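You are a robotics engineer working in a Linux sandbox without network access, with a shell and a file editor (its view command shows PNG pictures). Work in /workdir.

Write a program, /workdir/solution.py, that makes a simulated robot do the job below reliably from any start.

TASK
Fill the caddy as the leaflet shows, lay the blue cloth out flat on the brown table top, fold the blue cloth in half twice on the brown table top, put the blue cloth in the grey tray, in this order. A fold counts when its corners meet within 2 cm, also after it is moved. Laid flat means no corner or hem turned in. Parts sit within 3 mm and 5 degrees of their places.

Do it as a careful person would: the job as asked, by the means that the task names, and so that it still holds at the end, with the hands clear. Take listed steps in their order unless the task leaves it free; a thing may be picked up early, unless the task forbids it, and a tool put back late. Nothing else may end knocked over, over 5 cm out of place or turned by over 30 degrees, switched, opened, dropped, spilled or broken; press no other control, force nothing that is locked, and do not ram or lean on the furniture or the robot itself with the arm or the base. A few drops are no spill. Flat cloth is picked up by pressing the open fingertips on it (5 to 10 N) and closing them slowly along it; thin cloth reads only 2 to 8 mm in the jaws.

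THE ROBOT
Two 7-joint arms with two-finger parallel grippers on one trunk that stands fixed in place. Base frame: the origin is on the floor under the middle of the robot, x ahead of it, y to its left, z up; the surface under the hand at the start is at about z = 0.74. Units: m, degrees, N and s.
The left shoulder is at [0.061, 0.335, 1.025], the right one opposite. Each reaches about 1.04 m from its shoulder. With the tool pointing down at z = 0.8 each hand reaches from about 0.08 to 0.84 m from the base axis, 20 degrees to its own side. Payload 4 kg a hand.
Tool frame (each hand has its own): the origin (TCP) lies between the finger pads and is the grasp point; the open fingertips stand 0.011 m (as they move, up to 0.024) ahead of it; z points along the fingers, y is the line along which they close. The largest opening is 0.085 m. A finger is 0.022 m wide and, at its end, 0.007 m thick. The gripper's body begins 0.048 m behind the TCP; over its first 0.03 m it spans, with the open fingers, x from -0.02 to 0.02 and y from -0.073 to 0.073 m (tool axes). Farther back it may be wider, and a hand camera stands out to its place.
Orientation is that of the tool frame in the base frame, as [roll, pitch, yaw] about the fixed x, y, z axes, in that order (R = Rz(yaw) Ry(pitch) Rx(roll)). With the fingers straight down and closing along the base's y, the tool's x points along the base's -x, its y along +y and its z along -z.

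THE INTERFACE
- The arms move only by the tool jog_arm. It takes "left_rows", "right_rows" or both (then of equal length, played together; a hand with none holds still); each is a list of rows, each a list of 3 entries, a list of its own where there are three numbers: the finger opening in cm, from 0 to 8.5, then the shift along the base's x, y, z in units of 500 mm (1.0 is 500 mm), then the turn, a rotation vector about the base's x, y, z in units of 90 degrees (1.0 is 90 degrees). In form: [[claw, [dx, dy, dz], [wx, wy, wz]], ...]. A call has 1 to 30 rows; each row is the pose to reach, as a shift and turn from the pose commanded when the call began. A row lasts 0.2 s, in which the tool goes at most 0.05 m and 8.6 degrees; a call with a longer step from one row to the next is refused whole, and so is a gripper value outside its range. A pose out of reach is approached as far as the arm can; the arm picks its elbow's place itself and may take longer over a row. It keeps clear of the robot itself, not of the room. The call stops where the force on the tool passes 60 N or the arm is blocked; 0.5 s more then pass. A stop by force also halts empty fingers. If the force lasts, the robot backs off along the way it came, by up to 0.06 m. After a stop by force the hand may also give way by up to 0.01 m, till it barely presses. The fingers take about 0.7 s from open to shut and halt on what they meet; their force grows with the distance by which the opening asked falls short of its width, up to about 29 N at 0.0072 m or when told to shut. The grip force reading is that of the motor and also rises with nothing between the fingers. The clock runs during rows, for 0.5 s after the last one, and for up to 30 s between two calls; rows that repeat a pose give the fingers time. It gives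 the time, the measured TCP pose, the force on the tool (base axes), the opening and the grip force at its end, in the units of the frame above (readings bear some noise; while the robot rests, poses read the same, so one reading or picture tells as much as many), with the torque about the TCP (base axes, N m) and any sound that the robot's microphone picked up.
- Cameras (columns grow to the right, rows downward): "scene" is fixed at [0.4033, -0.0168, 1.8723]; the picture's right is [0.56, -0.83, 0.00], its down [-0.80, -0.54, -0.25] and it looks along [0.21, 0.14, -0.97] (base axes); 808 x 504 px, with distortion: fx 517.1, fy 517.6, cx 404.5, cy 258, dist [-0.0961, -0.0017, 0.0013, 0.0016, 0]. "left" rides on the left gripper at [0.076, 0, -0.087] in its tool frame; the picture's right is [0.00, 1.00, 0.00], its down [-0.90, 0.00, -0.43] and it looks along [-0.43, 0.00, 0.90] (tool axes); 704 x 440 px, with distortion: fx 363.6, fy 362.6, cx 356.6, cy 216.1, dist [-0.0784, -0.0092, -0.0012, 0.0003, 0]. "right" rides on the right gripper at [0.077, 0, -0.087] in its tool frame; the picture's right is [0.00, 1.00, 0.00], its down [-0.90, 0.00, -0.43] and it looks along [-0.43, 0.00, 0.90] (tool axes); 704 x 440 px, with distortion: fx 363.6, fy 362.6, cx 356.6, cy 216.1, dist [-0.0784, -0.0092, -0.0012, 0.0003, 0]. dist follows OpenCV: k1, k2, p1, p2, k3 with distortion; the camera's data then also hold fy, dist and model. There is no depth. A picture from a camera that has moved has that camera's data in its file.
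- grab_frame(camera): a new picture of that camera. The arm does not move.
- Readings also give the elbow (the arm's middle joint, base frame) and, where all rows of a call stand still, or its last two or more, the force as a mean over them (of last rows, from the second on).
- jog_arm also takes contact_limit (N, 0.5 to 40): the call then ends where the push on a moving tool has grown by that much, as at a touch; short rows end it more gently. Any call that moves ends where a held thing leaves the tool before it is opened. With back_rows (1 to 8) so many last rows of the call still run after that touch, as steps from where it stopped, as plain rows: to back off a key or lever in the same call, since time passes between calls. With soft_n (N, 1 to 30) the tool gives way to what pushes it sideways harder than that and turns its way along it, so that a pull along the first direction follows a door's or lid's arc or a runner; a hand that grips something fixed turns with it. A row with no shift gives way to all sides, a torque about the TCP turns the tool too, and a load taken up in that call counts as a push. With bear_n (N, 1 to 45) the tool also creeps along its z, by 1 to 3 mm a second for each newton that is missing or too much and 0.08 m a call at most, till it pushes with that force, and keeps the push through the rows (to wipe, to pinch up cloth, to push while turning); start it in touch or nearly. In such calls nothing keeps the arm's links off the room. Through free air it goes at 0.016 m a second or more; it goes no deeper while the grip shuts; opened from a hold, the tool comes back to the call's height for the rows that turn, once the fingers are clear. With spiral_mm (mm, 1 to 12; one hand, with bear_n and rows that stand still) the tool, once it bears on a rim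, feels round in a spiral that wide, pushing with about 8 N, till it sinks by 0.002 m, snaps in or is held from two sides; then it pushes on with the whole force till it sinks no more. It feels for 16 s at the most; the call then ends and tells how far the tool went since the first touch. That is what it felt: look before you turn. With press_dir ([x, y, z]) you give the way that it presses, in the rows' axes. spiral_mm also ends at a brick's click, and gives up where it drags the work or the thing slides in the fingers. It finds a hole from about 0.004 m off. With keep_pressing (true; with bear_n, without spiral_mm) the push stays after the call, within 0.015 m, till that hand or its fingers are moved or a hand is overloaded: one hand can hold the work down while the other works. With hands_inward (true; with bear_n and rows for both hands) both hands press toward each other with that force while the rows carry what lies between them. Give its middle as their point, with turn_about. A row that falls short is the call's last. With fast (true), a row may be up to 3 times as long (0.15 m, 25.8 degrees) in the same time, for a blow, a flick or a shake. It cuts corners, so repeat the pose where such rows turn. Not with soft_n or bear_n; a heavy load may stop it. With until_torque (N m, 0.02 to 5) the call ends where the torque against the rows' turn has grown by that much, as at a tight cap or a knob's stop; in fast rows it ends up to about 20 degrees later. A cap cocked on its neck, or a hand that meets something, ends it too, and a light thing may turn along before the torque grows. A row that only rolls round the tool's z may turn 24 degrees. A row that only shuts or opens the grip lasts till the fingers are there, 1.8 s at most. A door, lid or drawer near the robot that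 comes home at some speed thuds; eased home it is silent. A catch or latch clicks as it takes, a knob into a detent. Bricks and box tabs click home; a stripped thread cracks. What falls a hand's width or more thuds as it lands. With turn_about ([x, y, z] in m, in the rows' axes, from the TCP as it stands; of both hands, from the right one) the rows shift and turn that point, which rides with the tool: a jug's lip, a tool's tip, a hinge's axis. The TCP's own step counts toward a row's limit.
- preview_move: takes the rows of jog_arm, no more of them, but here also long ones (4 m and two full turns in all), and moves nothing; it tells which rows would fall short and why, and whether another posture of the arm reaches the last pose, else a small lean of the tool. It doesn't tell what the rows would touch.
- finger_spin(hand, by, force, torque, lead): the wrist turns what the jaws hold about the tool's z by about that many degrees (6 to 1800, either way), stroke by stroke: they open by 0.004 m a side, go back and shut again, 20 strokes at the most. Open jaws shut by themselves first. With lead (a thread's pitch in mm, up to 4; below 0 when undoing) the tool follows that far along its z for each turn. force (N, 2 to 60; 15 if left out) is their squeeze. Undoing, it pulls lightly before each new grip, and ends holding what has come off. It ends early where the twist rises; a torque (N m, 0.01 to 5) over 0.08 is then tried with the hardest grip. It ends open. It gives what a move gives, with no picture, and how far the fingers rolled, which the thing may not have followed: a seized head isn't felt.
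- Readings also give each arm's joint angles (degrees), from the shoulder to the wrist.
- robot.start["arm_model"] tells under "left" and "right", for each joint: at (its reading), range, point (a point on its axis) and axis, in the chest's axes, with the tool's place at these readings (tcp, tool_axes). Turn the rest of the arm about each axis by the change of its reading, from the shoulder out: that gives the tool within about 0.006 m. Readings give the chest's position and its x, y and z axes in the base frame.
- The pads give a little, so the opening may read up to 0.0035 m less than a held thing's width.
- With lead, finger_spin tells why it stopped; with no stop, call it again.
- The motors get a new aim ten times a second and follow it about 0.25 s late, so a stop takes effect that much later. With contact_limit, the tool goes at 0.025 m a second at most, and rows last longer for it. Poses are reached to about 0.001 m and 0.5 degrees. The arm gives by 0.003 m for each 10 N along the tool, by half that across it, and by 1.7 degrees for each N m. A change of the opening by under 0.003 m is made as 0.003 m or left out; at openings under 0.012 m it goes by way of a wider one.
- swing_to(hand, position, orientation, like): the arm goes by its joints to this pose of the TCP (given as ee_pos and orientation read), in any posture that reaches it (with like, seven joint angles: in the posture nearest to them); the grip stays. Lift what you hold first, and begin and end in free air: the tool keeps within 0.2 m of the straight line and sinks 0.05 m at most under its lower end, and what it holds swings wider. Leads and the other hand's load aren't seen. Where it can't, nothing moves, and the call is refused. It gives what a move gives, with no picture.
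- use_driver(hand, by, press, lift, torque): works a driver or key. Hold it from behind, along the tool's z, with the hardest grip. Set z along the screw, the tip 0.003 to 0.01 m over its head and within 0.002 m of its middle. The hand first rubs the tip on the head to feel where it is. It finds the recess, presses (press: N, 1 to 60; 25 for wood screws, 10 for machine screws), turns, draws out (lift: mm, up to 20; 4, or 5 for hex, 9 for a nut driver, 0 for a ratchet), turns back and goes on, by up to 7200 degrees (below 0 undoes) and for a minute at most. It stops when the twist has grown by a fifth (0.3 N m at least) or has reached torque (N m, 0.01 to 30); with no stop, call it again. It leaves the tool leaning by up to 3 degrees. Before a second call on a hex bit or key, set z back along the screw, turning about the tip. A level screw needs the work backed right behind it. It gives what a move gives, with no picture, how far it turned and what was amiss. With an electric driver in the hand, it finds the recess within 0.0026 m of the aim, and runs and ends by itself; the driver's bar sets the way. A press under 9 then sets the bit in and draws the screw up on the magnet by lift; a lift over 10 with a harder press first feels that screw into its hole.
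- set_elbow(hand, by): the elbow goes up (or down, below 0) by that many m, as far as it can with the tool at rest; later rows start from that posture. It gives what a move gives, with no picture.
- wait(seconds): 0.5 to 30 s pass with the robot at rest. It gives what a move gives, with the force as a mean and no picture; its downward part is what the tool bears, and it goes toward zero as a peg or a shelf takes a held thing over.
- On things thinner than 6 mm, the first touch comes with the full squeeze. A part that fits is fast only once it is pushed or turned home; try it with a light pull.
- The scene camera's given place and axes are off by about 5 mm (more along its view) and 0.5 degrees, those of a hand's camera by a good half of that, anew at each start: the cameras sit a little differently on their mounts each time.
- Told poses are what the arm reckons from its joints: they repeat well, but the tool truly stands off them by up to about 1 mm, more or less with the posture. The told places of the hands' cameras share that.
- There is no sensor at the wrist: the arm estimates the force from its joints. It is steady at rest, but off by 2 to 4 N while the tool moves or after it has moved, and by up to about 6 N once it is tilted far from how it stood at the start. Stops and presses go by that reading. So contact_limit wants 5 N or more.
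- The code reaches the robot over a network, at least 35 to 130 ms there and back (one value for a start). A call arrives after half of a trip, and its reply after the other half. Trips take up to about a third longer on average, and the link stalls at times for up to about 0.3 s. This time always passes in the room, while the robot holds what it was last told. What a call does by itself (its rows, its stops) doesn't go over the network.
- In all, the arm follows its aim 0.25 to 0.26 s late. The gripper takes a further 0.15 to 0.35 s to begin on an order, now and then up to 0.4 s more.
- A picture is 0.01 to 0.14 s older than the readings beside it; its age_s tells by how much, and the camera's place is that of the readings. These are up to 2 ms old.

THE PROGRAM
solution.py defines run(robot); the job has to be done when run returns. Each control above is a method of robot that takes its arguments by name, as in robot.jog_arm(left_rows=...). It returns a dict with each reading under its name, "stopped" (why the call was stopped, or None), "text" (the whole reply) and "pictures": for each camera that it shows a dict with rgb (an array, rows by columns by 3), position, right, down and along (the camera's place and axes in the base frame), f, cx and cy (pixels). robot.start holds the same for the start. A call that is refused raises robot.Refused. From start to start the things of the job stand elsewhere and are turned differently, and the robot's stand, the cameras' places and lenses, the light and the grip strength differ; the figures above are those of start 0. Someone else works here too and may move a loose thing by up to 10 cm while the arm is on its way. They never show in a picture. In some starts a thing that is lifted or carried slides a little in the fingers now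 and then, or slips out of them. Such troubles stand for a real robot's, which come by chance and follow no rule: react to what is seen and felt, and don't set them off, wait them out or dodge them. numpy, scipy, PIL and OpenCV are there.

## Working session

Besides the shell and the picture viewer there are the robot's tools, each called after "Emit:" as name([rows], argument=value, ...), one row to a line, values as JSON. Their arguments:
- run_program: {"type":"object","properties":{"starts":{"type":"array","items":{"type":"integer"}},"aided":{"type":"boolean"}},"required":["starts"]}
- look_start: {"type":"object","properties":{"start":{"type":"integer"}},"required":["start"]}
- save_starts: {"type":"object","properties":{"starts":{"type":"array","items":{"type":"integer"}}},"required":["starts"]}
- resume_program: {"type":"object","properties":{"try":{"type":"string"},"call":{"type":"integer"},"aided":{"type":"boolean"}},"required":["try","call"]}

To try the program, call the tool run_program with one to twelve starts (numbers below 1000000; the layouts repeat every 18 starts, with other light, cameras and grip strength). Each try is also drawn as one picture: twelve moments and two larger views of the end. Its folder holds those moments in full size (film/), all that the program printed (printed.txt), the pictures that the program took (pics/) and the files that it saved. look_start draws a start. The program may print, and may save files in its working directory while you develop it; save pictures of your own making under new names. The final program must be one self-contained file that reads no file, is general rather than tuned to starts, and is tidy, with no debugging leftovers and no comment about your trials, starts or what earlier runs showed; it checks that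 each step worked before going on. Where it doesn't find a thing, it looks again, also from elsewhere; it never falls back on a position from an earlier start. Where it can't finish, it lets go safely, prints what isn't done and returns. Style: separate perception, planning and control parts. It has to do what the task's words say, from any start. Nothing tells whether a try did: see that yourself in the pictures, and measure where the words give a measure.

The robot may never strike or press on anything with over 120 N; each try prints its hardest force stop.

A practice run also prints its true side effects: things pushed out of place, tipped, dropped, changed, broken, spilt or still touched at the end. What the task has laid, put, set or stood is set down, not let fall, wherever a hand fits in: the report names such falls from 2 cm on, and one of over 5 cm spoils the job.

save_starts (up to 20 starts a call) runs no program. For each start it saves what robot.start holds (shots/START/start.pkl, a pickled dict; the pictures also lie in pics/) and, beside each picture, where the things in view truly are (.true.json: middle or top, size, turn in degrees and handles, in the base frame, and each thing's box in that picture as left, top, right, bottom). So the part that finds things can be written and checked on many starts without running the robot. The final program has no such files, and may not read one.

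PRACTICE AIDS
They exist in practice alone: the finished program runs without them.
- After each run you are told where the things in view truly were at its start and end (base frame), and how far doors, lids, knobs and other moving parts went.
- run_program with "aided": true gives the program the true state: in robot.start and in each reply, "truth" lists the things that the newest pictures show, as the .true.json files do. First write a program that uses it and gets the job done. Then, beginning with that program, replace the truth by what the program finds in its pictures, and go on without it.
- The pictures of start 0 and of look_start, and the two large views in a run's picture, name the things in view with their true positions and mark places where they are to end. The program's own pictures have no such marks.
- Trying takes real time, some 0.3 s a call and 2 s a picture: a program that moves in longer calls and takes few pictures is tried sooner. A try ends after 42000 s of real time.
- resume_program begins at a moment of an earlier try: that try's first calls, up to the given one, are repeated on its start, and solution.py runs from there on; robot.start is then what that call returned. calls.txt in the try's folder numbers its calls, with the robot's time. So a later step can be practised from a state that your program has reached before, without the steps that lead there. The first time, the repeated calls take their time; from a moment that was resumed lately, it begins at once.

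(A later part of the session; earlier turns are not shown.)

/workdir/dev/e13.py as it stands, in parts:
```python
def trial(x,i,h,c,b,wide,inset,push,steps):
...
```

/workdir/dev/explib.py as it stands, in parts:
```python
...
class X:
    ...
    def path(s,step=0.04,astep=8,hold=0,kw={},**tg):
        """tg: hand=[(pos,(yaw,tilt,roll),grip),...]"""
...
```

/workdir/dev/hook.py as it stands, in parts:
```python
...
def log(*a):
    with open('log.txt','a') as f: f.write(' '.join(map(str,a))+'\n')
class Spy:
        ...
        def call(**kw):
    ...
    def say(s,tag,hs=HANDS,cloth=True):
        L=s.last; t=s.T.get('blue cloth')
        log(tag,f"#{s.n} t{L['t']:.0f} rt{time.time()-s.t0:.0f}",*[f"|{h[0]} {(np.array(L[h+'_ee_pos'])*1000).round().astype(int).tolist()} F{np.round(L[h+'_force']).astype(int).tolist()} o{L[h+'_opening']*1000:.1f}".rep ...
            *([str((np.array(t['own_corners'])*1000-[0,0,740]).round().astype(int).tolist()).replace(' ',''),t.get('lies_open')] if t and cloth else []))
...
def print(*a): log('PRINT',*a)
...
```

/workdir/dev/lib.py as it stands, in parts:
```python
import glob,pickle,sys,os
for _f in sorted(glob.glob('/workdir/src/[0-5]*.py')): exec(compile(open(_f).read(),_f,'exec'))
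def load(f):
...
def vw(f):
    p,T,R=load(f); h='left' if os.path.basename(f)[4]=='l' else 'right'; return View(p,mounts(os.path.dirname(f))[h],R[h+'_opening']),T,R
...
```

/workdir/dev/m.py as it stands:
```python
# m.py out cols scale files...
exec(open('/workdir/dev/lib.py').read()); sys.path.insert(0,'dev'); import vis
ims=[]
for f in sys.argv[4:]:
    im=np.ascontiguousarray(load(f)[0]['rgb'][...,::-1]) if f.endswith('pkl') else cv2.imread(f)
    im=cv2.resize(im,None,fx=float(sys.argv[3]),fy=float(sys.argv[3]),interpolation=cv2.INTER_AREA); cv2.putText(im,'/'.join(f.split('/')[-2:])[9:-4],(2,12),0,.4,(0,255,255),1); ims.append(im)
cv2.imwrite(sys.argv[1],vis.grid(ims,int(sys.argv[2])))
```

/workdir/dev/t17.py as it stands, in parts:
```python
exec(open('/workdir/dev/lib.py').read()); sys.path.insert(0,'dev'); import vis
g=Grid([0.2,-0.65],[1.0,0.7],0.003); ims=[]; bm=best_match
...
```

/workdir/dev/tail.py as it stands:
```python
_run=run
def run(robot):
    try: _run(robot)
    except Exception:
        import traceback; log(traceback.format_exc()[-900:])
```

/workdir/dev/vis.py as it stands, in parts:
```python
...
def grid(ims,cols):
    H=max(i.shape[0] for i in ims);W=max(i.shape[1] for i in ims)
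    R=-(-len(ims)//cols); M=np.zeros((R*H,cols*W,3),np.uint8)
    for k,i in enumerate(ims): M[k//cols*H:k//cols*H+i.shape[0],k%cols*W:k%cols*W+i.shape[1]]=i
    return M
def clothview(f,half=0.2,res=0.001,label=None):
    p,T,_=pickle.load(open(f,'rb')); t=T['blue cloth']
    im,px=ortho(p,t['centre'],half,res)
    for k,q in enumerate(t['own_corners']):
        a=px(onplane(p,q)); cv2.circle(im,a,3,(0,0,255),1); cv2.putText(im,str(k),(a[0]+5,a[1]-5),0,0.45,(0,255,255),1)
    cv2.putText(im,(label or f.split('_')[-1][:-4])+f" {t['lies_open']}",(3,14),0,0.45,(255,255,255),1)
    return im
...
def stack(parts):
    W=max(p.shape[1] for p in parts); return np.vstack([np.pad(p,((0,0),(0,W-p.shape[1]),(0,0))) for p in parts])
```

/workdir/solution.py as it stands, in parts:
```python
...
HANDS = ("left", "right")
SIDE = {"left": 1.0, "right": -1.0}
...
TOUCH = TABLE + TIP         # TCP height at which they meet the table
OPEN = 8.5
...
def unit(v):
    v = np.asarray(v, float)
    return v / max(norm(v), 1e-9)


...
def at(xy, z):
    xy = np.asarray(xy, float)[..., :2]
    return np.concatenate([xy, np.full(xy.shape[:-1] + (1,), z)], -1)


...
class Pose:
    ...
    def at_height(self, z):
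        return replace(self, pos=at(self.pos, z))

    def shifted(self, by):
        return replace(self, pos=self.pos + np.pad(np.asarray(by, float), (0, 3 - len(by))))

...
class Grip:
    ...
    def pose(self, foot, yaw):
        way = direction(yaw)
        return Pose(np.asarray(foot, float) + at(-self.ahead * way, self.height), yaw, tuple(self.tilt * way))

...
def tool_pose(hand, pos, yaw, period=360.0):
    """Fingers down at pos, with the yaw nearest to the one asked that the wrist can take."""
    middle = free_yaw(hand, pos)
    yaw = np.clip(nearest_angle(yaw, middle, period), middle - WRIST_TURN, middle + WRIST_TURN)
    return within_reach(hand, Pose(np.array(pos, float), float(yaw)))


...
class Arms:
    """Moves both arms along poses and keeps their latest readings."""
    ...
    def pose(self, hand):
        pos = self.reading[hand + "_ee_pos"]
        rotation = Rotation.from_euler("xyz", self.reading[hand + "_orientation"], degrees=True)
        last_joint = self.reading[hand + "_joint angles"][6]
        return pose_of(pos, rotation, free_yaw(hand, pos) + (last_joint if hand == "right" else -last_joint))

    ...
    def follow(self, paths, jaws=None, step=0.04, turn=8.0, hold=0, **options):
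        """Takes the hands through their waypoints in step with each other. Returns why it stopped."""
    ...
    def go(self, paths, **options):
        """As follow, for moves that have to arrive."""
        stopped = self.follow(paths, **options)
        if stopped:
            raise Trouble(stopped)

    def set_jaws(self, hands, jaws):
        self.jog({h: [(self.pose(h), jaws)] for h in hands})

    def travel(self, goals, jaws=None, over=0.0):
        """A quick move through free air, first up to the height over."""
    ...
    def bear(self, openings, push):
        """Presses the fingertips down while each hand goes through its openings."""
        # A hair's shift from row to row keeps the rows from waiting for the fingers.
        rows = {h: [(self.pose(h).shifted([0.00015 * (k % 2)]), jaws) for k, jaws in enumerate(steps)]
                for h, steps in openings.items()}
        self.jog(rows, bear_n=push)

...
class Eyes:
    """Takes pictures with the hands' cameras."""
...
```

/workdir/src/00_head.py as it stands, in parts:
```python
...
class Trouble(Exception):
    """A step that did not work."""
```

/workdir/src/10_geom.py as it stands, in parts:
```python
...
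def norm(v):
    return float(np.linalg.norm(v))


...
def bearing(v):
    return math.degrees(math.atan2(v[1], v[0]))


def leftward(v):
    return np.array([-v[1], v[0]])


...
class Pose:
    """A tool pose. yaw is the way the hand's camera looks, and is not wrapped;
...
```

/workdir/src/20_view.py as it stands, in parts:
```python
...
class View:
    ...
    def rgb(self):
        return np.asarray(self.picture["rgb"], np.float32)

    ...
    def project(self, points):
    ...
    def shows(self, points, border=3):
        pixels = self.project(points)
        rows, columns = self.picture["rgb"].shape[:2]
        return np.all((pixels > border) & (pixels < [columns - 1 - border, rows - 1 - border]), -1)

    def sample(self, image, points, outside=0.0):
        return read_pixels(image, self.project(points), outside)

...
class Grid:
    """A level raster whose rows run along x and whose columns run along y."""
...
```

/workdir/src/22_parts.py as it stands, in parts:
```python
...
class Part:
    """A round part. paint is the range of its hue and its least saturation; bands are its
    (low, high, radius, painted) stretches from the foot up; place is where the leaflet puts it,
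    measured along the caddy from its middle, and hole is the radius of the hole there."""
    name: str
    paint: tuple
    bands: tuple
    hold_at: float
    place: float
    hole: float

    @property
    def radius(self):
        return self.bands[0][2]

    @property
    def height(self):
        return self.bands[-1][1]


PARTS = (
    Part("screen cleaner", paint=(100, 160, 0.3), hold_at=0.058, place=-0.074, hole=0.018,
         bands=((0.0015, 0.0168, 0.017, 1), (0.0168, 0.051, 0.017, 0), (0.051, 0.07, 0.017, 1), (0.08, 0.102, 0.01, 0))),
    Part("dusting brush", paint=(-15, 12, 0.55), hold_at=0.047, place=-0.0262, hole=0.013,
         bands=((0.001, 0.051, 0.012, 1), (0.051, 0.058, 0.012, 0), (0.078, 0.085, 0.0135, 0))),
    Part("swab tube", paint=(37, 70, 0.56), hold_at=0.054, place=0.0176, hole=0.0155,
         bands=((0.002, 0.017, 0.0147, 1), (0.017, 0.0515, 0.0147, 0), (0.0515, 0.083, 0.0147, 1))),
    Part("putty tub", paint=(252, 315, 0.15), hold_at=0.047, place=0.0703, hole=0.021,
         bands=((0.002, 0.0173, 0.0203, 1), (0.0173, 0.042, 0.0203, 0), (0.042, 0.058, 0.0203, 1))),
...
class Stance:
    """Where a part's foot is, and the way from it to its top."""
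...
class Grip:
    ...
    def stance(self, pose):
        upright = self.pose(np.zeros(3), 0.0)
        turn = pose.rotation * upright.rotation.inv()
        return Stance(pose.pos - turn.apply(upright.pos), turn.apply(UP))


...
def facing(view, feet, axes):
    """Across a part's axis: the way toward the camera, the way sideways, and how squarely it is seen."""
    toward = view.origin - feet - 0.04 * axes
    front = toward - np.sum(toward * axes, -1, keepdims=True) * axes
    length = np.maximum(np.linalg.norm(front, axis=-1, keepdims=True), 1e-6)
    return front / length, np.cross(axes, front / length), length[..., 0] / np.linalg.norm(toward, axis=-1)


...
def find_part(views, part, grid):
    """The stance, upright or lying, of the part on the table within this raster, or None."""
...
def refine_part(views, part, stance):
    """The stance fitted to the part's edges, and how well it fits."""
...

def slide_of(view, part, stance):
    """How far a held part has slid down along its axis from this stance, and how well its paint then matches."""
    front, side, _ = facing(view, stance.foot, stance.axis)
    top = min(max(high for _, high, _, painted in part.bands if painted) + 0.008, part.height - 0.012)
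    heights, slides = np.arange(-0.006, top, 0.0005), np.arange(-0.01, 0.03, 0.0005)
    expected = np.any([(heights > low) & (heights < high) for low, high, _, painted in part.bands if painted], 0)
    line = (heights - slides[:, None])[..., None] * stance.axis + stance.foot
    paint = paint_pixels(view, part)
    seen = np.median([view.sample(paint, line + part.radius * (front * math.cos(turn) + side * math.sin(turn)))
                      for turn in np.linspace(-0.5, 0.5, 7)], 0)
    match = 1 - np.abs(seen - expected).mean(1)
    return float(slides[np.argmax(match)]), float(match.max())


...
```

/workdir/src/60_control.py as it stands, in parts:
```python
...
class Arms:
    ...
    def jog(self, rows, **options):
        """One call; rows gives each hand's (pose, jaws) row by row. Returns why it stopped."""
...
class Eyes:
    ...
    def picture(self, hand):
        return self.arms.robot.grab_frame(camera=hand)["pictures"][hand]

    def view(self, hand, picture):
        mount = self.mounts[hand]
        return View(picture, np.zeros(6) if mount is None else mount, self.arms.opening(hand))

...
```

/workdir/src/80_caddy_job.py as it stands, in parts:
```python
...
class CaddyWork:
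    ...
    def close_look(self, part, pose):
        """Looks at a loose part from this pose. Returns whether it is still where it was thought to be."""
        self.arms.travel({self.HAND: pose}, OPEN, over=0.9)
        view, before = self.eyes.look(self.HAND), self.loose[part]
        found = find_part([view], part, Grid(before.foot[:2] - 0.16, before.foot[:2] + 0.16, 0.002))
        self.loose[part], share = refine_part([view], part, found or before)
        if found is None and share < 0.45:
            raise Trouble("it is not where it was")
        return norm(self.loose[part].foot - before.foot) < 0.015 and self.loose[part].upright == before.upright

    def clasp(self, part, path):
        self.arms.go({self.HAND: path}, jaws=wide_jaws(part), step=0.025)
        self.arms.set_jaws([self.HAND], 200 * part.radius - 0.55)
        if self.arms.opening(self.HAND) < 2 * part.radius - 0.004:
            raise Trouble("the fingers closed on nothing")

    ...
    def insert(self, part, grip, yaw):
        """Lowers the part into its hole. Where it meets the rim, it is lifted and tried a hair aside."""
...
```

View /workdir/tmp/a.png

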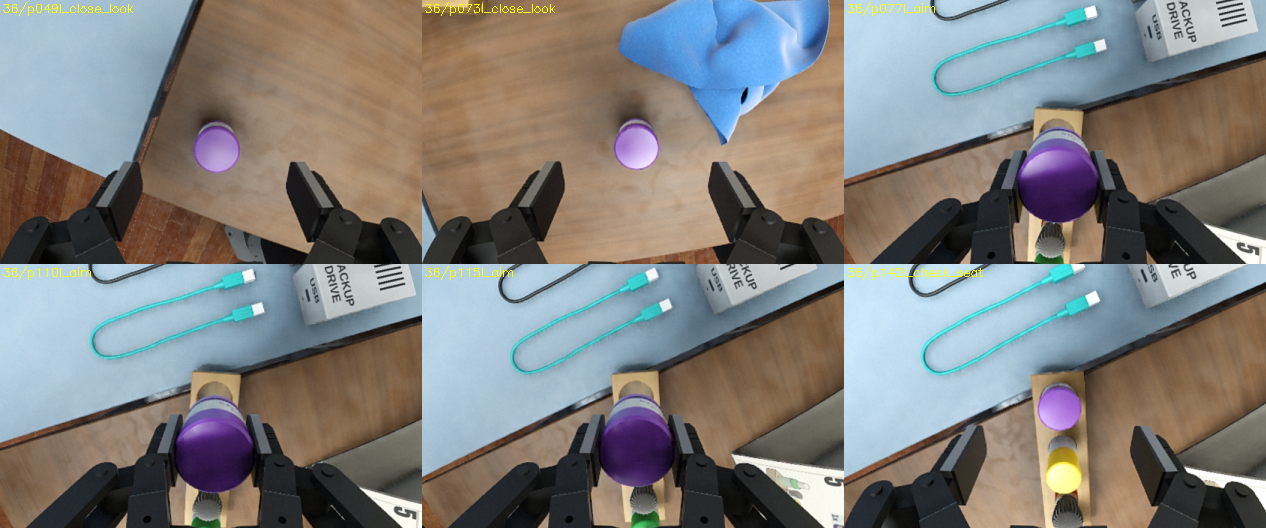

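```bash
cd /workdir; python3 - <<'E'
exec(open('/workdir/dev/lib.py').read()); sys.path.insert(0,'dev'); import vis
ims=[]
def crop(f,name,half=0.055,S=330):
    v,T,R=vw(f); t=T[name]; c=np.array(t['centre']); 
    if not v.shows(c,20): return
    px=v.project(c); r=v.matrix[0,0]*half/norm(c-v.origin)
    M=np.array([[S/2/r,0,S/2-px[0]*S/2/r],[0,S/2/r,S/2-px[1]*S/2/r]]); im=cv2.warpAffine(v.picture['rgb'][...,::-1].copy(),M,(S,S),flags=cv2.INTER_CUBIC)
    cv2.putText(im,f[-26:-4]+f" {t['tilt']} {t['yaw']}",(2,12),0,.4,(0,255,255),1); ims.append(im)
for n in('061l_close_look','063l_close_look','055l_survey','003l_survey','006l_survey','084l_survey','086l_survey','088l_survey'): crop(f'runs/020_start36/p{n}.pkl','putty tub')
cv2.imwrite('tmp/a.png',vis.grid(ims,4))
E
```

```text
(no output)
```

View /workdir/tmp/a.png

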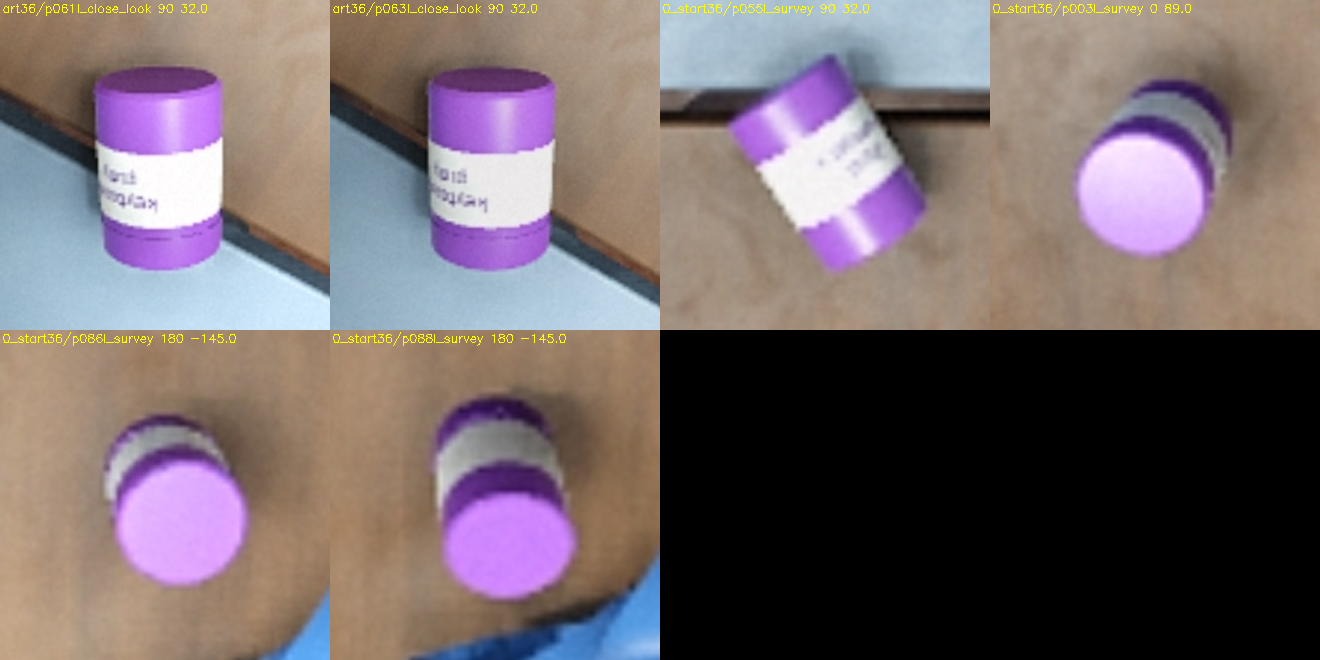

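```bash
cd /workdir; python3 - <<'E'
p='src/22_parts.py'; s=open(p).read()
s=s.replace('''    measured along the caddy from its middle, and hole is the radius of the hole there."""''','''    measured along the caddy from its middle, and hole is the radius of the hole there. squeeze (cm)
    is less for a part that gives; seam is the height of the lid's edge on one whose ends look alike."""''')
s=s.replace('''    hole: float

''','''    hole: float
    squeeze: float = 0.8
    seam: float = 0.0

''')
s=s.replace("place=-0.074, hole=0.018,","place=-0.074, hole=0.018, squeeze=0.6,").replace("place=0.0703, hole=0.021,","place=0.0703, hole=0.021, seam=0.046,")
s=s.replace('''def slide_of(''','''def right_way_round(view, part, stance):
    """A lying stance, or its reverse if the lid's seam shows at the other end."""
    def seam_depth(trial):
        front, side, _ = facing(view, trial.foot, trial.axis)
        line = trial.foot + (part.seam + np.arange(-0.004, 0.0045, 0.00025))[:, None] * trial.axis
        light = np.log(view.rgb.sum(2) + 10)
        profile = np.mean([view.sample(light, line + part.radius * (front * math.cos(turn) + side * math.sin(turn)))
                           for turn in np.linspace(-0.9, 0.9, 25)], 0)
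        return np.max(np.minimum(profile[:-10], profile[10:]) - profile[5:-5])

    if stance.upright or not part.seam:
        return stance
    return max(stance, Stance(stance.foot + part.height * stance.axis, -stance.axis), key=seam_depth)


def slide_of(''')
open(p,'w').write(s)
p='src/80_caddy_job.py'; s=open(p).read()
s=s.replace("200 * part.radius - 0.55)","200 * part.radius - part.squeeze)")
s=s.replace('''        self.loose[part], share = refine_part([view], part, found or before)
        if found is None and share < 0.45:
            raise Trouble("it is not where it was")
        return norm(self.loose[part].foot - before.foot) < 0.015 and self.loose[part].upright == before.upright
''','''        stance, share = refine_part([view], part, found or before)
        if found is None and share < 0.45:
            raise Trouble("it is not where it was")
        self.loose[part] = right_way_round(view, part, stance)
        moved = stance.foot - before.foot + part.height / 2 * (stance.axis - before.axis)
        return norm(moved) < 0.015 and stance.upright == before.upright
''')
open(p,'w').write(s)
E
python3 - <<'E'
exec(open('/workdir/dev/lib.py').read().replace("exec(compile(open(_f).read()","exec(compile(open(_f).read().replace('        return np.max(np.minimum(profile[:-10]','        print(np.max(np.minimum(profile[:-10], profile[10:]) - profile[5:-5]));return np.max(np.minimum(profile[:-10]')"))
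for n in('061','063'):
    v,T,R=vw(f'runs/020_start36/p{n}l_close_look.pkl'); c=np.array(T['putty tub']['centre']); part=PARTS[3]
    st=find_part([v],part,Grid(c[:2]-.16,c[:2]+.16,.002)); st,sh=refine_part([v],part,st); r=right_way_round(v,part,st); print(bearing(st.axis),bearing(r.axis),sh)
E
```

```text
0.018146038
0.090488434
-57.40220637822879 122.59779362177122 0.8137254901960784
0.017700195
0.053703785
-57.668333492632286 122.33166650736773 0.8235294117647058
```

```bash
cd /workdir; cat > dev/xl.py <<'E'
def corners(): return np.array(SPY.T['blue cloth']['own_corners'])
def pairs():
    c=corners(); return ' '.join(f'{i}{j}:{norm(c[i]-c[j])*1e3:.0f}' for i,j in itertools.combinations(range(4),2) if norm(c[i]-c[j])<0.08)
def begin(robot):
    global SPY,arms,eyes; SPY=Spy(robot); arms=Arms(SPY); eyes=Eyes(arms); return arms,eyes
def look(tag='look',z=1.06):
    c=SPY.T['blue cloth']['centre']; arms.travel({h:tool_pose(h,[c[0],c[1]+SIDE[h]*.13,z],-90*SIDE[h]) for h in HANDS},OPEN,over=0.9)
    for h in HANDS: eyes.look(h)
    SPY.say('LOOK '+tag+' '+pairs(),[])
def snap(hs=HANDS):
    for h in hs: eyes.look(h)
def press_pinch(P,w,push,steps=2,lift=0.015):
    arms.follow({h:[p.at_height(TOUCH+0.003)] for h,p in P.items()},step=0.015)
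    arms.bear({h:[w,w,w]+list(np.linspace(w,0,steps+1)[1:]) for h in P},push); SPY.say('shut',list(P),False)
    arms.follow({h:[arms.pose(h).shifted([0,0,lift])] for h in P}); SPY.say('pinched',list(P))
E
cat > dev/mk.sh <<'E'
cat src/*.py dev/hook.py dev/xl.py dev/$1.py dev/tail.py > solution.py; python3 dev/names.py solution.py
E
cat > dev/g1.py <<'E'
def run(robot):
    begin(robot); look('start'); c=corners()[:,:2]
    order=np.argsort(c[:,0]); near,far=c[order[:2]].mean(0),c[order[2:]].mean(0); u=unit(far-near); a=bearing(u)
    P={'right':tool_pose('right',at(near+u*0.016,TOUCH),a-180),'left':tool_pose('left',at(far-u*0.016,TOUCH),a-180)}
    arms.travel({h:p.at_height(.815) for h,p in P.items()},3.8,over=.89); press_pinch(P,3.8,8,3)
    P={h:arms.pose(h) for h in HANDS}; H=0.124
    arms.go({h:[p.at_height(TOUCH+H+0.02)] for h,p in P.items()},step=0.03); SPY.say('up'); snap()
    mid=(P['left'].xy+P['right'].xy)/2; wd=norm(P['left'].xy-P['right'].xy); end=np.array([0.5,-0.02]); way=np.array([0,1.])
    def pp(back,z): return {h:tool_pose(h,at(end-way*back+[SIDE[h]*wd/2,0],TOUCH+z),-180) for h in HANDS}
    st=[pp(H+.08,H+.02),pp(H+.05,H-.005),pp(H-.01,H-.035),pp(.03,.022),pp(0,.004)]
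    arms.go({h:[st[0][h]] for h in HANDS},step=0.03); SPY.say('hang')
    arms.go({h:[s[h] for s in st[1:]] for h in HANDS},step=0.02); SPY.say('laid '+pairs()); snap()
    arms.set_jaws(HANDS,1.5); arms.go({h:[arms.pose(h).shifted([0,0,.05])] for h in HANDS},step=.025); SPY.say('released '+pairs())
    look('fold1')
E
sh dev/mk.sh g1
```

```text
undefined arms in begin
undefined eyes in begin
undefined arms in look
undefined eyes in look
undefined eyes in snap
undefined arms in press_pinch
undefined arms in run
```

Emit:
resume_program(try="runs/008_start17", call=58, aided=true)

```text
start 17: the program ran to its end; ended at 135 s after 19 calls; force stops 0; side effects: none; picture: runs/021_start17/film.png
truly, at the start (base frame, m): cleaning caddy middle [0.591, 0.309, 0.755], turned 84.0 degrees; screen cleaner middle [0.315, 0.405, 0.791], turned -58.0 degrees; dusting brush middle [0.564, 0.484, 0.783], turned 49.0 degrees; swab tube middle [0.424, 0.272, 0.782], turned -29.0 degrees; putty tub middle [0.474, 0.339, 0.769], turned 178.0 degrees; blue cloth middle [0.524, 0.104, 0.758], its own corners [[0.426, 0.16, 0.75], [0.46, 0.113, 0.741], [0.545, 0.004, 0.741], [0.573, 0.146, 0.753]], 26% lying open; brown table top top [0.64, -0.18, 0.74], turned -90.0 degrees; cloth tray top [0.463, -0.182, 0.744], turned -86.0 degrees; grey tray middle [0.463, -0.182, 0.752], turned -86.0 degrees; teal patch lead middle [0.608, 0.653, 0.743]; white spacer middle [0.465, -0.36, 0.751], turned -90.0 degrees; caddy leaflet middle [0.834, 0.257, 0.873], turned -91.0 degrees; teal plug middle [0.718, 0.633, 0.746], turned -90.0 degrees; white spacer middle [0.39, -0.36, 0.751], turned -90.0 degrees; white spacer middle [0.465, -0.406, 0.751], turned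 -90.0 degrees; teal plug middle [0.718, 0.673, 0.746], turned -90.0 degrees
truly, at the end (base frame, m): cleaning caddy middle [0.595, 0.309, 0.755], turned 86.0 degrees; screen cleaner middle [0.315, 0.405, 0.791], turned -58.0 degrees; dusting brush middle [0.564, 0.484, 0.783], turned 49.0 degrees; swab tube middle [0.424, 0.272, 0.782], turned -29.0 degrees; putty tub middle [0.474, 0.339, 0.769], turned 178.0 degrees; blue cloth middle [0.505, -0.081, 0.743], its own corners [[0.659, -0.14, 0.741], [0.634, -0.139, 0.756], [0.357, -0.147, 0.742], [0.367, -0.145, 0.742]], 49% lying open; brown table top top [0.64, -0.18, 0.74], turned -90.0 degrees; cloth tray top [0.766, -0.171, 0.744], turned -90.0 degrees; white spacer middle [0.465, -0.36, 0.751], turned -90.0 degrees; white spacer middle [0.39, -0.36, 0.751], turned -90.0 degrees; white spacer middle [0.465, -0.406, 0.751], turned -90.0 degrees; white spacer middle [0.39, -0.406, 0.751], turned -90.0 degrees; white spacer middle [0.465, -0.452, 0.751], turned -90.0 degrees; white spacer middle [0.39, -0.452, 0.751], turned -90.0 degrees; grey tray middle [0.766, -0.171, 0.752], turned -90.0 degrees; blue node board middle [0.58, -0.476, 0.765], turned -90.0 degrees
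```

```bash
cd /workdir; sed -i '1i arms=eyes=None' dev/xl.py; cat runs/021_start17/log.txt | cut -c1-220; python3 dev/m.py tmp/a.png 4 0.5 runs/021_start17/p*.pkl
```

```text
LOOK start  #3 t107 rt9 [[547,103,8],[553,-175,14],[283,-202,1],[262,64,8]] 0.94
shut #6 t120 rt113 |r [289,-67,765] F[1,0,7] o2.5 |l [535,-38,765] F[2,-1,8] o2.5
pinched #7 t121 rt125 |r [289,-67,777] F[1,0,-1] o2.5 |l [534,-37,775] F[-1,2,2] o2.0 [[555,86,6],[558,-149,14],[282,-193,1],[266,52,8]] 0.85
up #8 t123 rt144 |l [534,-38,909] F[2,-2,1] o2.0 |r [289,-67,910] F[0,1,0] o2.5 [[563,-38,16],[545,-78,25],[270,-85,20],[278,-60,19]] 0.14
hang #11 t125 rt172 |l [623,-224,909] F[-2,-1,0] o2.0 |r [376,-224,906] F[0,0,0] o2.5 [[654,-255,20],[617,-255,16],[357,-248,18],[371,-226,15]] 0.14
laid 01:29 23:9 #12 t129 rt228 |l [624,-20,767] F[1,-1,4] o1.5 |r [377,-20,769] F[0,0,1] o2.5 [[659,-137,1],[634,-135,16],[357,-147,2],[366,-145,2]] 0.47
released 01:29 23:10 #16 t132 rt260 |l [624,-20,817] F[-1,0,0] o14.7 |r [377,-20,820] F[0,-1,0] o15.2 [[659,-140,1],[634,-139,16],[357,-147,2],[367,-145,2]] 0.49
LOOK fold1 01:29 23:10 #19 t135 rt269 [[659,-140,1],[634,-139,16],[357,-147,2],[367,-145,2]] 0.49
```

View /workdir/tmp/a.png

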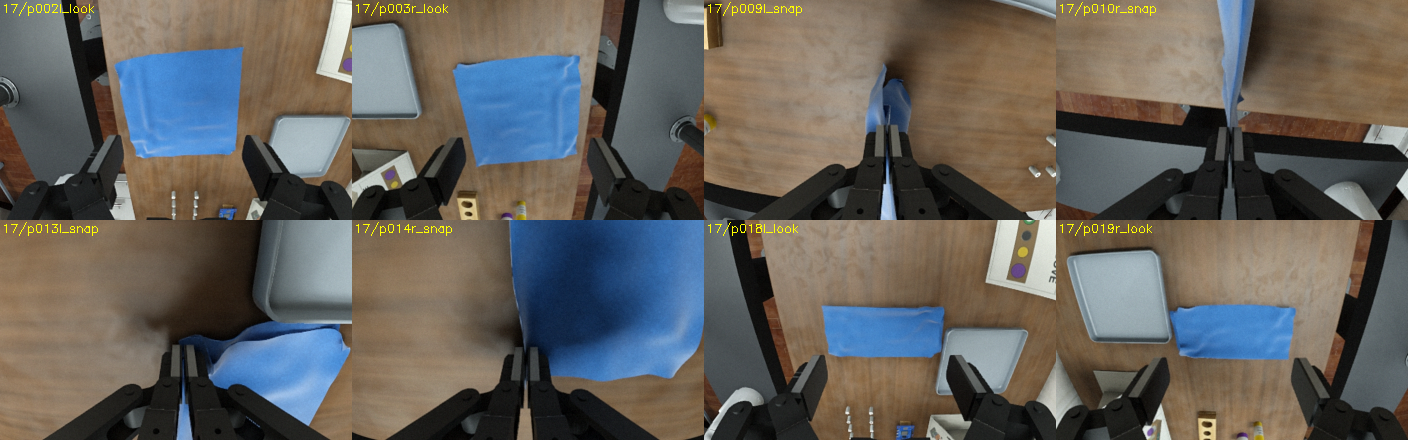

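```bash
cd /workdir; tail -3 runs/021_start17/calls.txt; cat > dev/o.py <<'E'
# o.py out cols half res files... : ortho views round the cloth with true corners
exec(open('/workdir/dev/lib.py').read()); sys.path.insert(0,'dev'); import vis
half,res=float(sys.argv[3]),float(sys.argv[4])
cv2.imwrite(sys.argv[1],vis.grid([vis.clothview(f,half,res,'/'.join(f.split('/')[-2:])[:3]+f.split('/')[-1][:5]) for f in sys.argv[5:]],int(sys.argv[2])))
E
python3 dev/o.py tmp/a.png 3 0.18 0.0008 runs/021_start17/p002l_look.pkl runs/021_start17/p018l_look.pkl runs/021_start17/p019r_look.pkl
```

```text
75 134.7 s jog_arm
76 134.8 s grab_frame
77 134.9 s grab_frame
```

View /workdir/tmp/a.png

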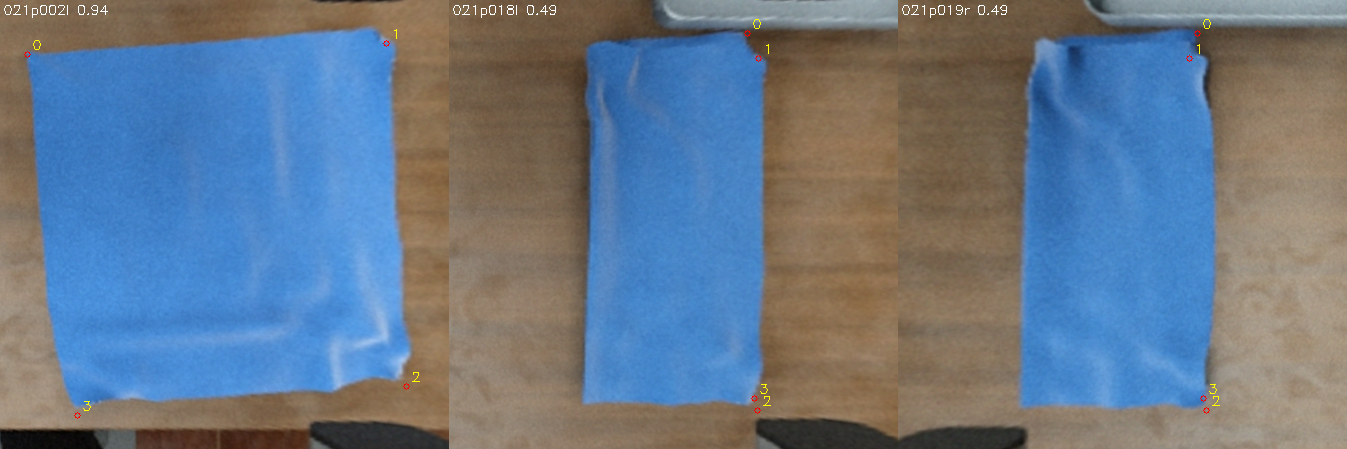

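```bash
cd /workdir; cat >> dev/xl.py <<'E'
def lay(H,end,way,across,wd,yaws,lean=0,step=.02):
    def pp(back,z): return {h:Pose(at(end-way*back+SIDE[h]*wd/2*across,TOUCH+z),yaws[h],tuple(-SIDE[h]*lean*across)) for h in HANDS}
    st=[pp(H+.08,H+.02),pp(H+.05,H-.005),pp(H-.01,H-.035),pp(.03,.022),pp(0,.004)]
    arms.go({h:[st[0][h]] for h in HANDS},step=0.03); SPY.say('hang')
    arms.go({h:[s[h] for s in st[1:]] for h in HANDS},step=step); SPY.say('laid '+pairs())
def release(w=1.5):
    arms.set_jaws(HANDS,w); arms.go({h:[arms.pose(h).shifted([0,0,.05])] for h in HANDS},step=.025); SPY.say('released '+pairs())
E
cat > dev/g2.py <<'E'
def run(robot):
    begin(robot); W=4.5
    P={'left':Pose(at([.505,-.022],TOUCH),-90,(0,-4)),'right':Pose(at([.505,-.137],TOUCH),-270,(0,4))}
    arms.travel({h:p.at_height(.815) for h,p in P.items()},W,over=.89); snap(); press_pinch(P,W,12,5); snap()
    P={h:arms.pose(h) for h in HANDS}; H=0.124
    arms.go({h:[p.at_height(TOUCH+H+0.02)] for h,p in P.items()},step=0.03); SPY.say('up'); snap()
    lay(H,np.array([.52,-.06]),np.array([1.,0]),np.array([0,1.]),norm(P['left'].xy-P['right'].xy),{'left':-90,'right':-270},4); snap()
    release(); look('fold2')
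E
sh dev/mk.sh g2
```

```text
(no output)
```

Emit:
resume_program(try="runs/021_start17", call=77, aided=true)

```text
start 17: the program ran to its end; ended at 161 s after 20 calls; force stops 0; side effects: none; picture: runs/022_start17/film.png
truly, at the start (base frame, m): cleaning caddy middle [0.591, 0.309, 0.755], turned 84.0 degrees; screen cleaner middle [0.315, 0.405, 0.791], turned -58.0 degrees; dusting brush middle [0.564, 0.484, 0.783], turned 49.0 degrees; swab tube middle [0.424, 0.272, 0.782], turned -29.0 degrees; putty tub middle [0.474, 0.339, 0.769], turned 178.0 degrees; blue cloth middle [0.524, 0.104, 0.758], its own corners [[0.426, 0.16, 0.75], [0.46, 0.113, 0.741], [0.545, 0.004, 0.741], [0.573, 0.146, 0.753]], 26% lying open; brown table top top [0.64, -0.18, 0.74], turned -90.0 degrees; cloth tray top [0.463, -0.182, 0.744], turned -86.0 degrees; grey tray middle [0.463, -0.182, 0.752], turned -86.0 degrees; teal patch lead middle [0.608, 0.653, 0.743]; white spacer middle [0.465, -0.36, 0.751], turned -90.0 degrees; caddy leaflet middle [0.834, 0.257, 0.873], turned -91.0 degrees; teal plug middle [0.718, 0.633, 0.746], turned -90.0 degrees; white spacer middle [0.39, -0.36, 0.751], turned -90.0 degrees; white spacer middle [0.465, -0.406, 0.751], turned -90.0 degrees; teal plug middle [0.718, 0.673, 0.746], turned -90.0 degrees
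truly, at the end (base frame, m): cleaning caddy middle [0.595, 0.309, 0.755], turned 86.0 degrees; screen cleaner middle [0.315, 0.405, 0.791], turned -58.0 degrees; dusting brush middle [0.564, 0.484, 0.783], turned 49.0 degrees; swab tube middle [0.424, 0.272, 0.782], turned -29.0 degrees; putty tub middle [0.474, 0.339, 0.769], turned 178.0 degrees; blue cloth middle [0.464, -0.061, 0.745], its own corners [[0.386, -0.132, 0.744], [0.436, -0.137, 0.741], [0.388, -0.112, 0.744], [0.39, -0.107, 0.744]], 28% lying open; brown table top top [0.64, -0.18, 0.74], turned -90.0 degrees; cloth tray top [0.766, -0.171, 0.744], turned -90.0 degrees; white spacer middle [0.465, -0.36, 0.751], turned -90.0 degrees; white spacer middle [0.39, -0.36, 0.751], turned -90.0 degrees; white spacer middle [0.465, -0.406, 0.751], turned -90.0 degrees; white spacer middle [0.39, -0.406, 0.751], turned -90.0 degrees; white spacer middle [0.465, -0.452, 0.751], turned -90.0 degrees; white spacer middle [0.39, -0.452, 0.751], turned -90.0 degrees; grey tray middle [0.766, -0.171, 0.752], turned -90.0 degrees; blue node board middle [0.58, -0.476, 0.765], turned -90.0 degrees
```

```bash
cd /workdir; d=$(ls -d runs/* | tail -1); cat $d/log.txt | cut -c1-220; python3 dev/m.py tmp/a.png 4 0.5 $d/p*.pkl
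```

```text
shut #5 t147 rt189 |l [506,-24,766] F[0,0,12] o2.7 |r [508,-135,766] F[1,1,12] o2.7
pinched #6 t148 rt206 |l [505,-24,775] F[0,-3,1] o2.7 |r [505,-135,774] F[0,3,-2] o2.7 [[635,-153,1],[608,-149,16],[382,-137,2],[390,-138,2]] 0.42
up #9 t150 rt231 |l [504,-23,909] F[0,-4,1] o2.7 |r [505,-135,910] F[0,3,0] o2.7 [[498,-151,10],[523,-148,39],[483,-131,17],[500,-125,15]] 0.07
hang #12 t152 rt260 |l [316,-4,907] F[0,-3,1] o2.7 |r [316,-116,907] F[0,3,0] o2.7 [[310,-131,7],[337,-130,37],[297,-112,14],[314,-106,13]] 0.07
laid 01:50 02:20 03:26 12:54 13:55 23:6 #13 t156 rt349 |l [521,-5,769] F[-2,-1,3] o3.2 |r [521,-115,768] F[-1,1,3] o2.7 [[388,-134,4],[438,-138,1],[390,-114,4],[392,-108,4]] 0.27
released 01:50 02:20 03:25 12:54 13:55 23:5 #17 t159 rt390 |l [521,-4,818] F[0,0,-1] o15.2 |r [520,-116,818] F[0,0,1] o14.7 [[386,-132,4],[436,-137,1],[388,-112,4],[390,-107,4]] 0.28
LOOK fold2 01:50 02:20 03:25 12:54 13:55 23:5 #20 t161 rt398 [[386,-132,4],[436,-137,1],[388,-112,4],[390,-107,4]] 0.28
```

View /workdir/tmp/a.png

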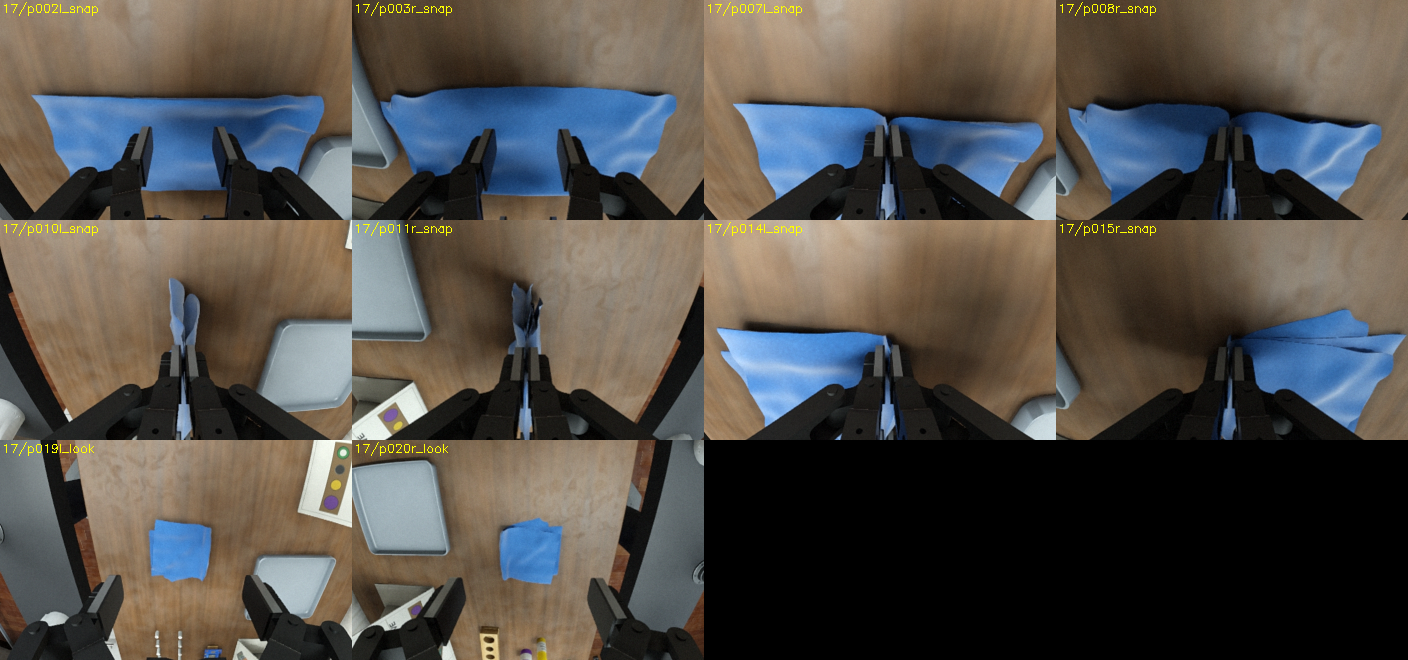

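```bash
cd /workdir; d=runs/022_start17; python3 dev/o.py tmp/b.png 4 0.11 0.00065 $d/p019l_look.pkl $d/p020r_look.pkl $d/p014l_snap.pkl $d/p015r_snap.pkl;  python3 dev/o.py tmp/c.png 4 0.17 0.001 $d/p002l_snap.pkl $d/p003r_snap.pkl $d/p007l_snap.pkl $d/p008r_snap.pkl; python3 - <<'E'
import sys,cv2; sys.path.insert(0,'dev'); import vis,numpy as np
d='runs/022_start17/'
r=np.hstack([vis.raw(d+f)[60:330,250:470] for f in('p010l_snap.pkl','p011r_snap.pkl')]); r=cv2.resize(r,None,fx=1.5,fy=1.5,interpolation=cv2.INTER_CUBIC)
cv2.imwrite('tmp/a.png',vis.stack([cv2.imread('tmp/c.png'),cv2.imread('tmp/b.png'),r]))
E
```

```text
(no output)
```

View /workdir/tmp/a.png

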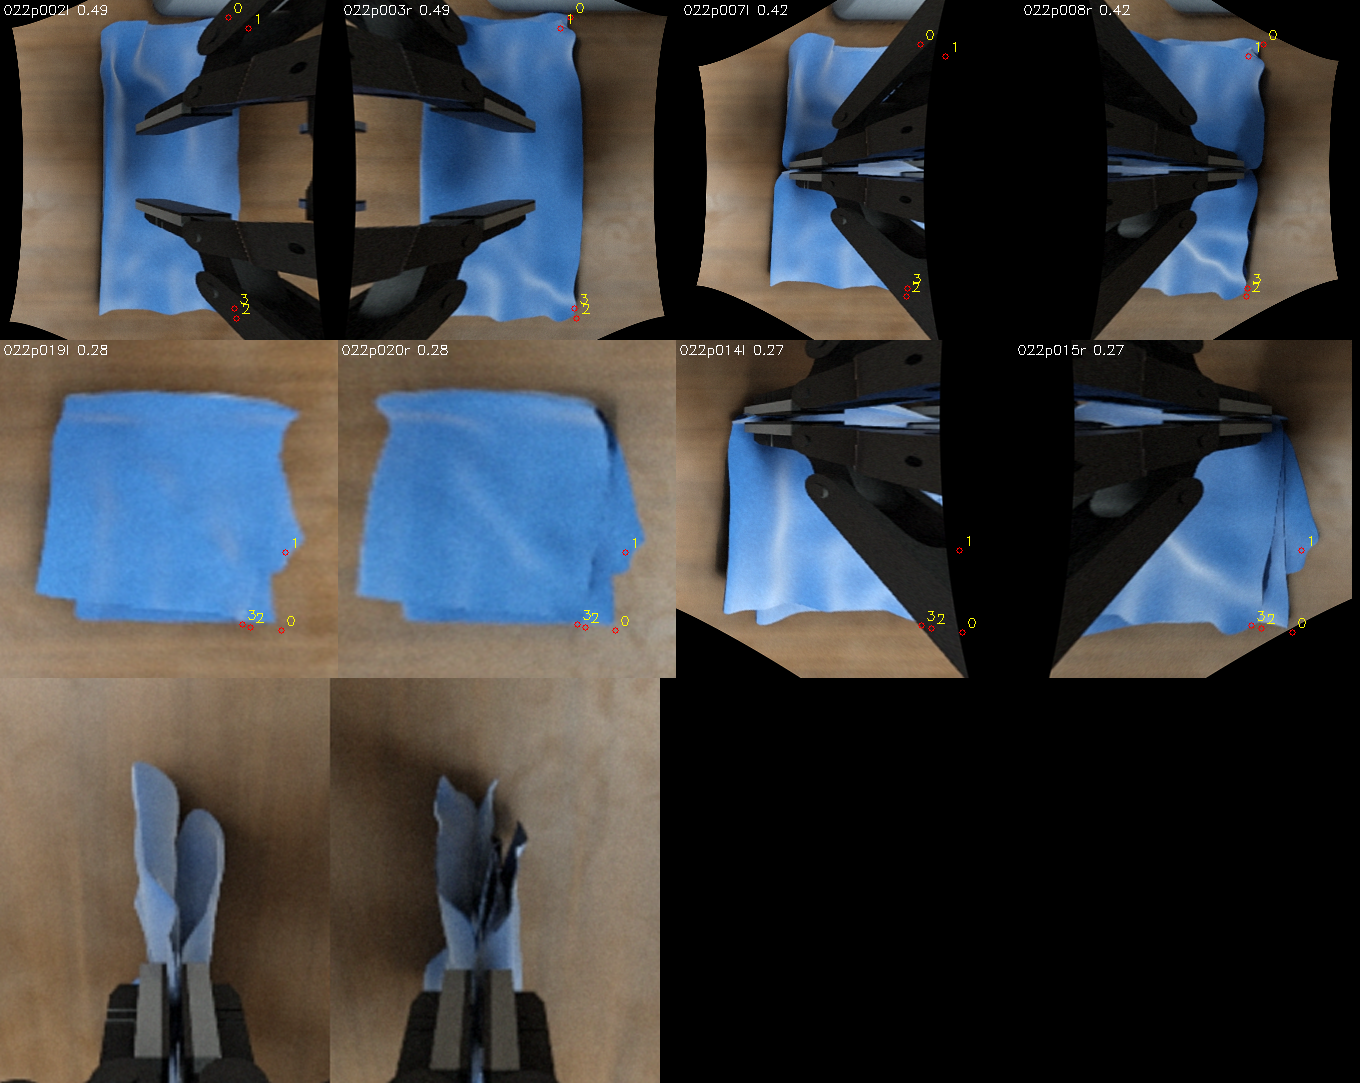

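```bash
cd /workdir; cat >> dev/xl.py <<'E'
def skew(tag,ps=((0,2),(0,3))):
    c=corners()[:,:2]; a,b=arms.pose('left'),arms.pose('right'); u=unit(a.xy-b.xy); v=leftward(u); L=np.column_stack([(c-b.xy)@u,np.abs((c-b.xy)@v)])*1e3
    log('   SKEW',tag,[(L[i]-L[j]).round().astype(int).tolist() for i,j in ps],'tq',[np.round(SPY.last[h+'_torque'],2).tolist() for h in HANDS])
def pinch2(P,w,push,steps=4,slide=None,lift=0.012,pre=3):
    """slide: hand -> xy shift over the closing"""
    arms.follow({h:[p.at_height(TOUCH+0.003)] for h,p in P.items()},step=0.015)
    ops=[w]*pre+list(np.linspace(w,0,steps+1)[1:]); sh=[0]*pre+list(np.linspace(0,1,steps+1)[1:]); slide=slide or {}
    arms.jog({h:[(arms.pose(h).shifted([0.00015*(k%2)]).shifted(f*np.array(slide.get(h,(0,0)))),o) for k,(o,f) in enumerate(zip(ops,sh))] for h in P},bear_n=push); SPY.say('shut',list(P),False)
    if lift: arms.follow({h:[arms.pose(h).shifted([0,0,lift])] for h in P}); SPY.say('pinched',list(P))
E
cat > dev/g3.py <<'E'
def run(robot):
    begin(robot); W=3.2
    P={'left':Pose(at([.505,-.024],TOUCH),-90),'right':Pose(at([.505,-.137],TOUCH),-270)}
    arms.travel({h:p.at_height(.8) for h,p in P.items()},W,over=.89)
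    pinch2(P,W,12,4,{'left':(0,-.002),'right':(0,.002)}); skew('a'); snap()
E
sh dev/mk.sh g3
```

```text
(no output)
```

Emit:
resume_program(try="runs/021_start17", call=77, aided=true)

```text
start 17: the program ran to its end; ended at 144 s after 6 calls; force stops 0; side effects: screen cloth is still touched; picture: runs/023_start17/film.png
truly, at the start (base frame, m): cleaning caddy middle [0.591, 0.309, 0.755], turned 84.0 degrees; screen cleaner middle [0.315, 0.405, 0.791], turned -58.0 degrees; dusting brush middle [0.564, 0.484, 0.783], turned 49.0 degrees; swab tube middle [0.424, 0.272, 0.782], turned -29.0 degrees; putty tub middle [0.474, 0.339, 0.769], turned 178.0 degrees; blue cloth middle [0.524, 0.104, 0.758], its own corners [[0.426, 0.16, 0.75], [0.46, 0.113, 0.741], [0.545, 0.004, 0.741], [0.573, 0.146, 0.753]], 26% lying open; brown table top top [0.64, -0.18, 0.74], turned -90.0 degrees; cloth tray top [0.463, -0.182, 0.744], turned -86.0 degrees; grey tray middle [0.463, -0.182, 0.752], turned -86.0 degrees; teal patch lead middle [0.608, 0.653, 0.743]; white spacer middle [0.465, -0.36, 0.751], turned -90.0 degrees; caddy leaflet middle [0.834, 0.257, 0.873], turned -91.0 degrees; teal plug middle [0.718, 0.633, 0.746], turned -90.0 degrees; white spacer middle [0.39, -0.36, 0.751], turned -90.0 degrees; white spacer middle [0.465, -0.406, 0.751], turned -90.0 degrees; teal plug middle [0.718, 0.673, 0.746], turned -90.0 degrees
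truly, at the end (base frame, m): cleaning caddy middle [0.595, 0.309, 0.755], turned 86.0 degrees; screen cleaner middle [0.315, 0.405, 0.791], turned -58.0 degrees; dusting brush middle [0.564, 0.484, 0.783], turned 49.0 degrees; swab tube middle [0.424, 0.272, 0.782], turned -29.0 degrees; putty tub middle [0.474, 0.339, 0.769], turned 178.0 degrees; blue cloth middle [0.506, -0.078, 0.744], its own corners [[0.653, -0.133, 0.741], [0.624, -0.136, 0.755], [0.374, -0.141, 0.741], [0.374, -0.137, 0.741]], 45% lying open; brown table top top [0.64, -0.18, 0.74], turned -90.0 degrees; cloth tray top [0.766, -0.171, 0.744], turned -90.0 degrees; white spacer middle [0.465, -0.36, 0.751], turned -90.0 degrees; grey tray middle [0.766, -0.171, 0.752], turned -90.0 degrees; blue node board middle [0.58, -0.476, 0.765], turned -90.0 degrees; caddy leaflet middle [0.834, 0.257, 0.873], turned -91.0 degrees
```

```bash
cd /workdir; cat > dev/g3.py <<'E'
def run(robot):
    begin(robot); W=4.5
    P={'right':Pose(at([.505,-.075],TOUCH),-270)}
    arms.travel({h:p.at_height(.8) for h,p in P.items()},W,over=.89)
    pinch2(P,W,20,5); snap()
    arms.go({'right':[arms.pose('right').at_height(.91)]},step=.03); SPY.say('up'); 
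    arms.travel({'left':Pose(np.array([.505,.12,.86]),-90,(0,-25))}); snap()
E
sh dev/mk.sh g3
```

```text
(no output)
```

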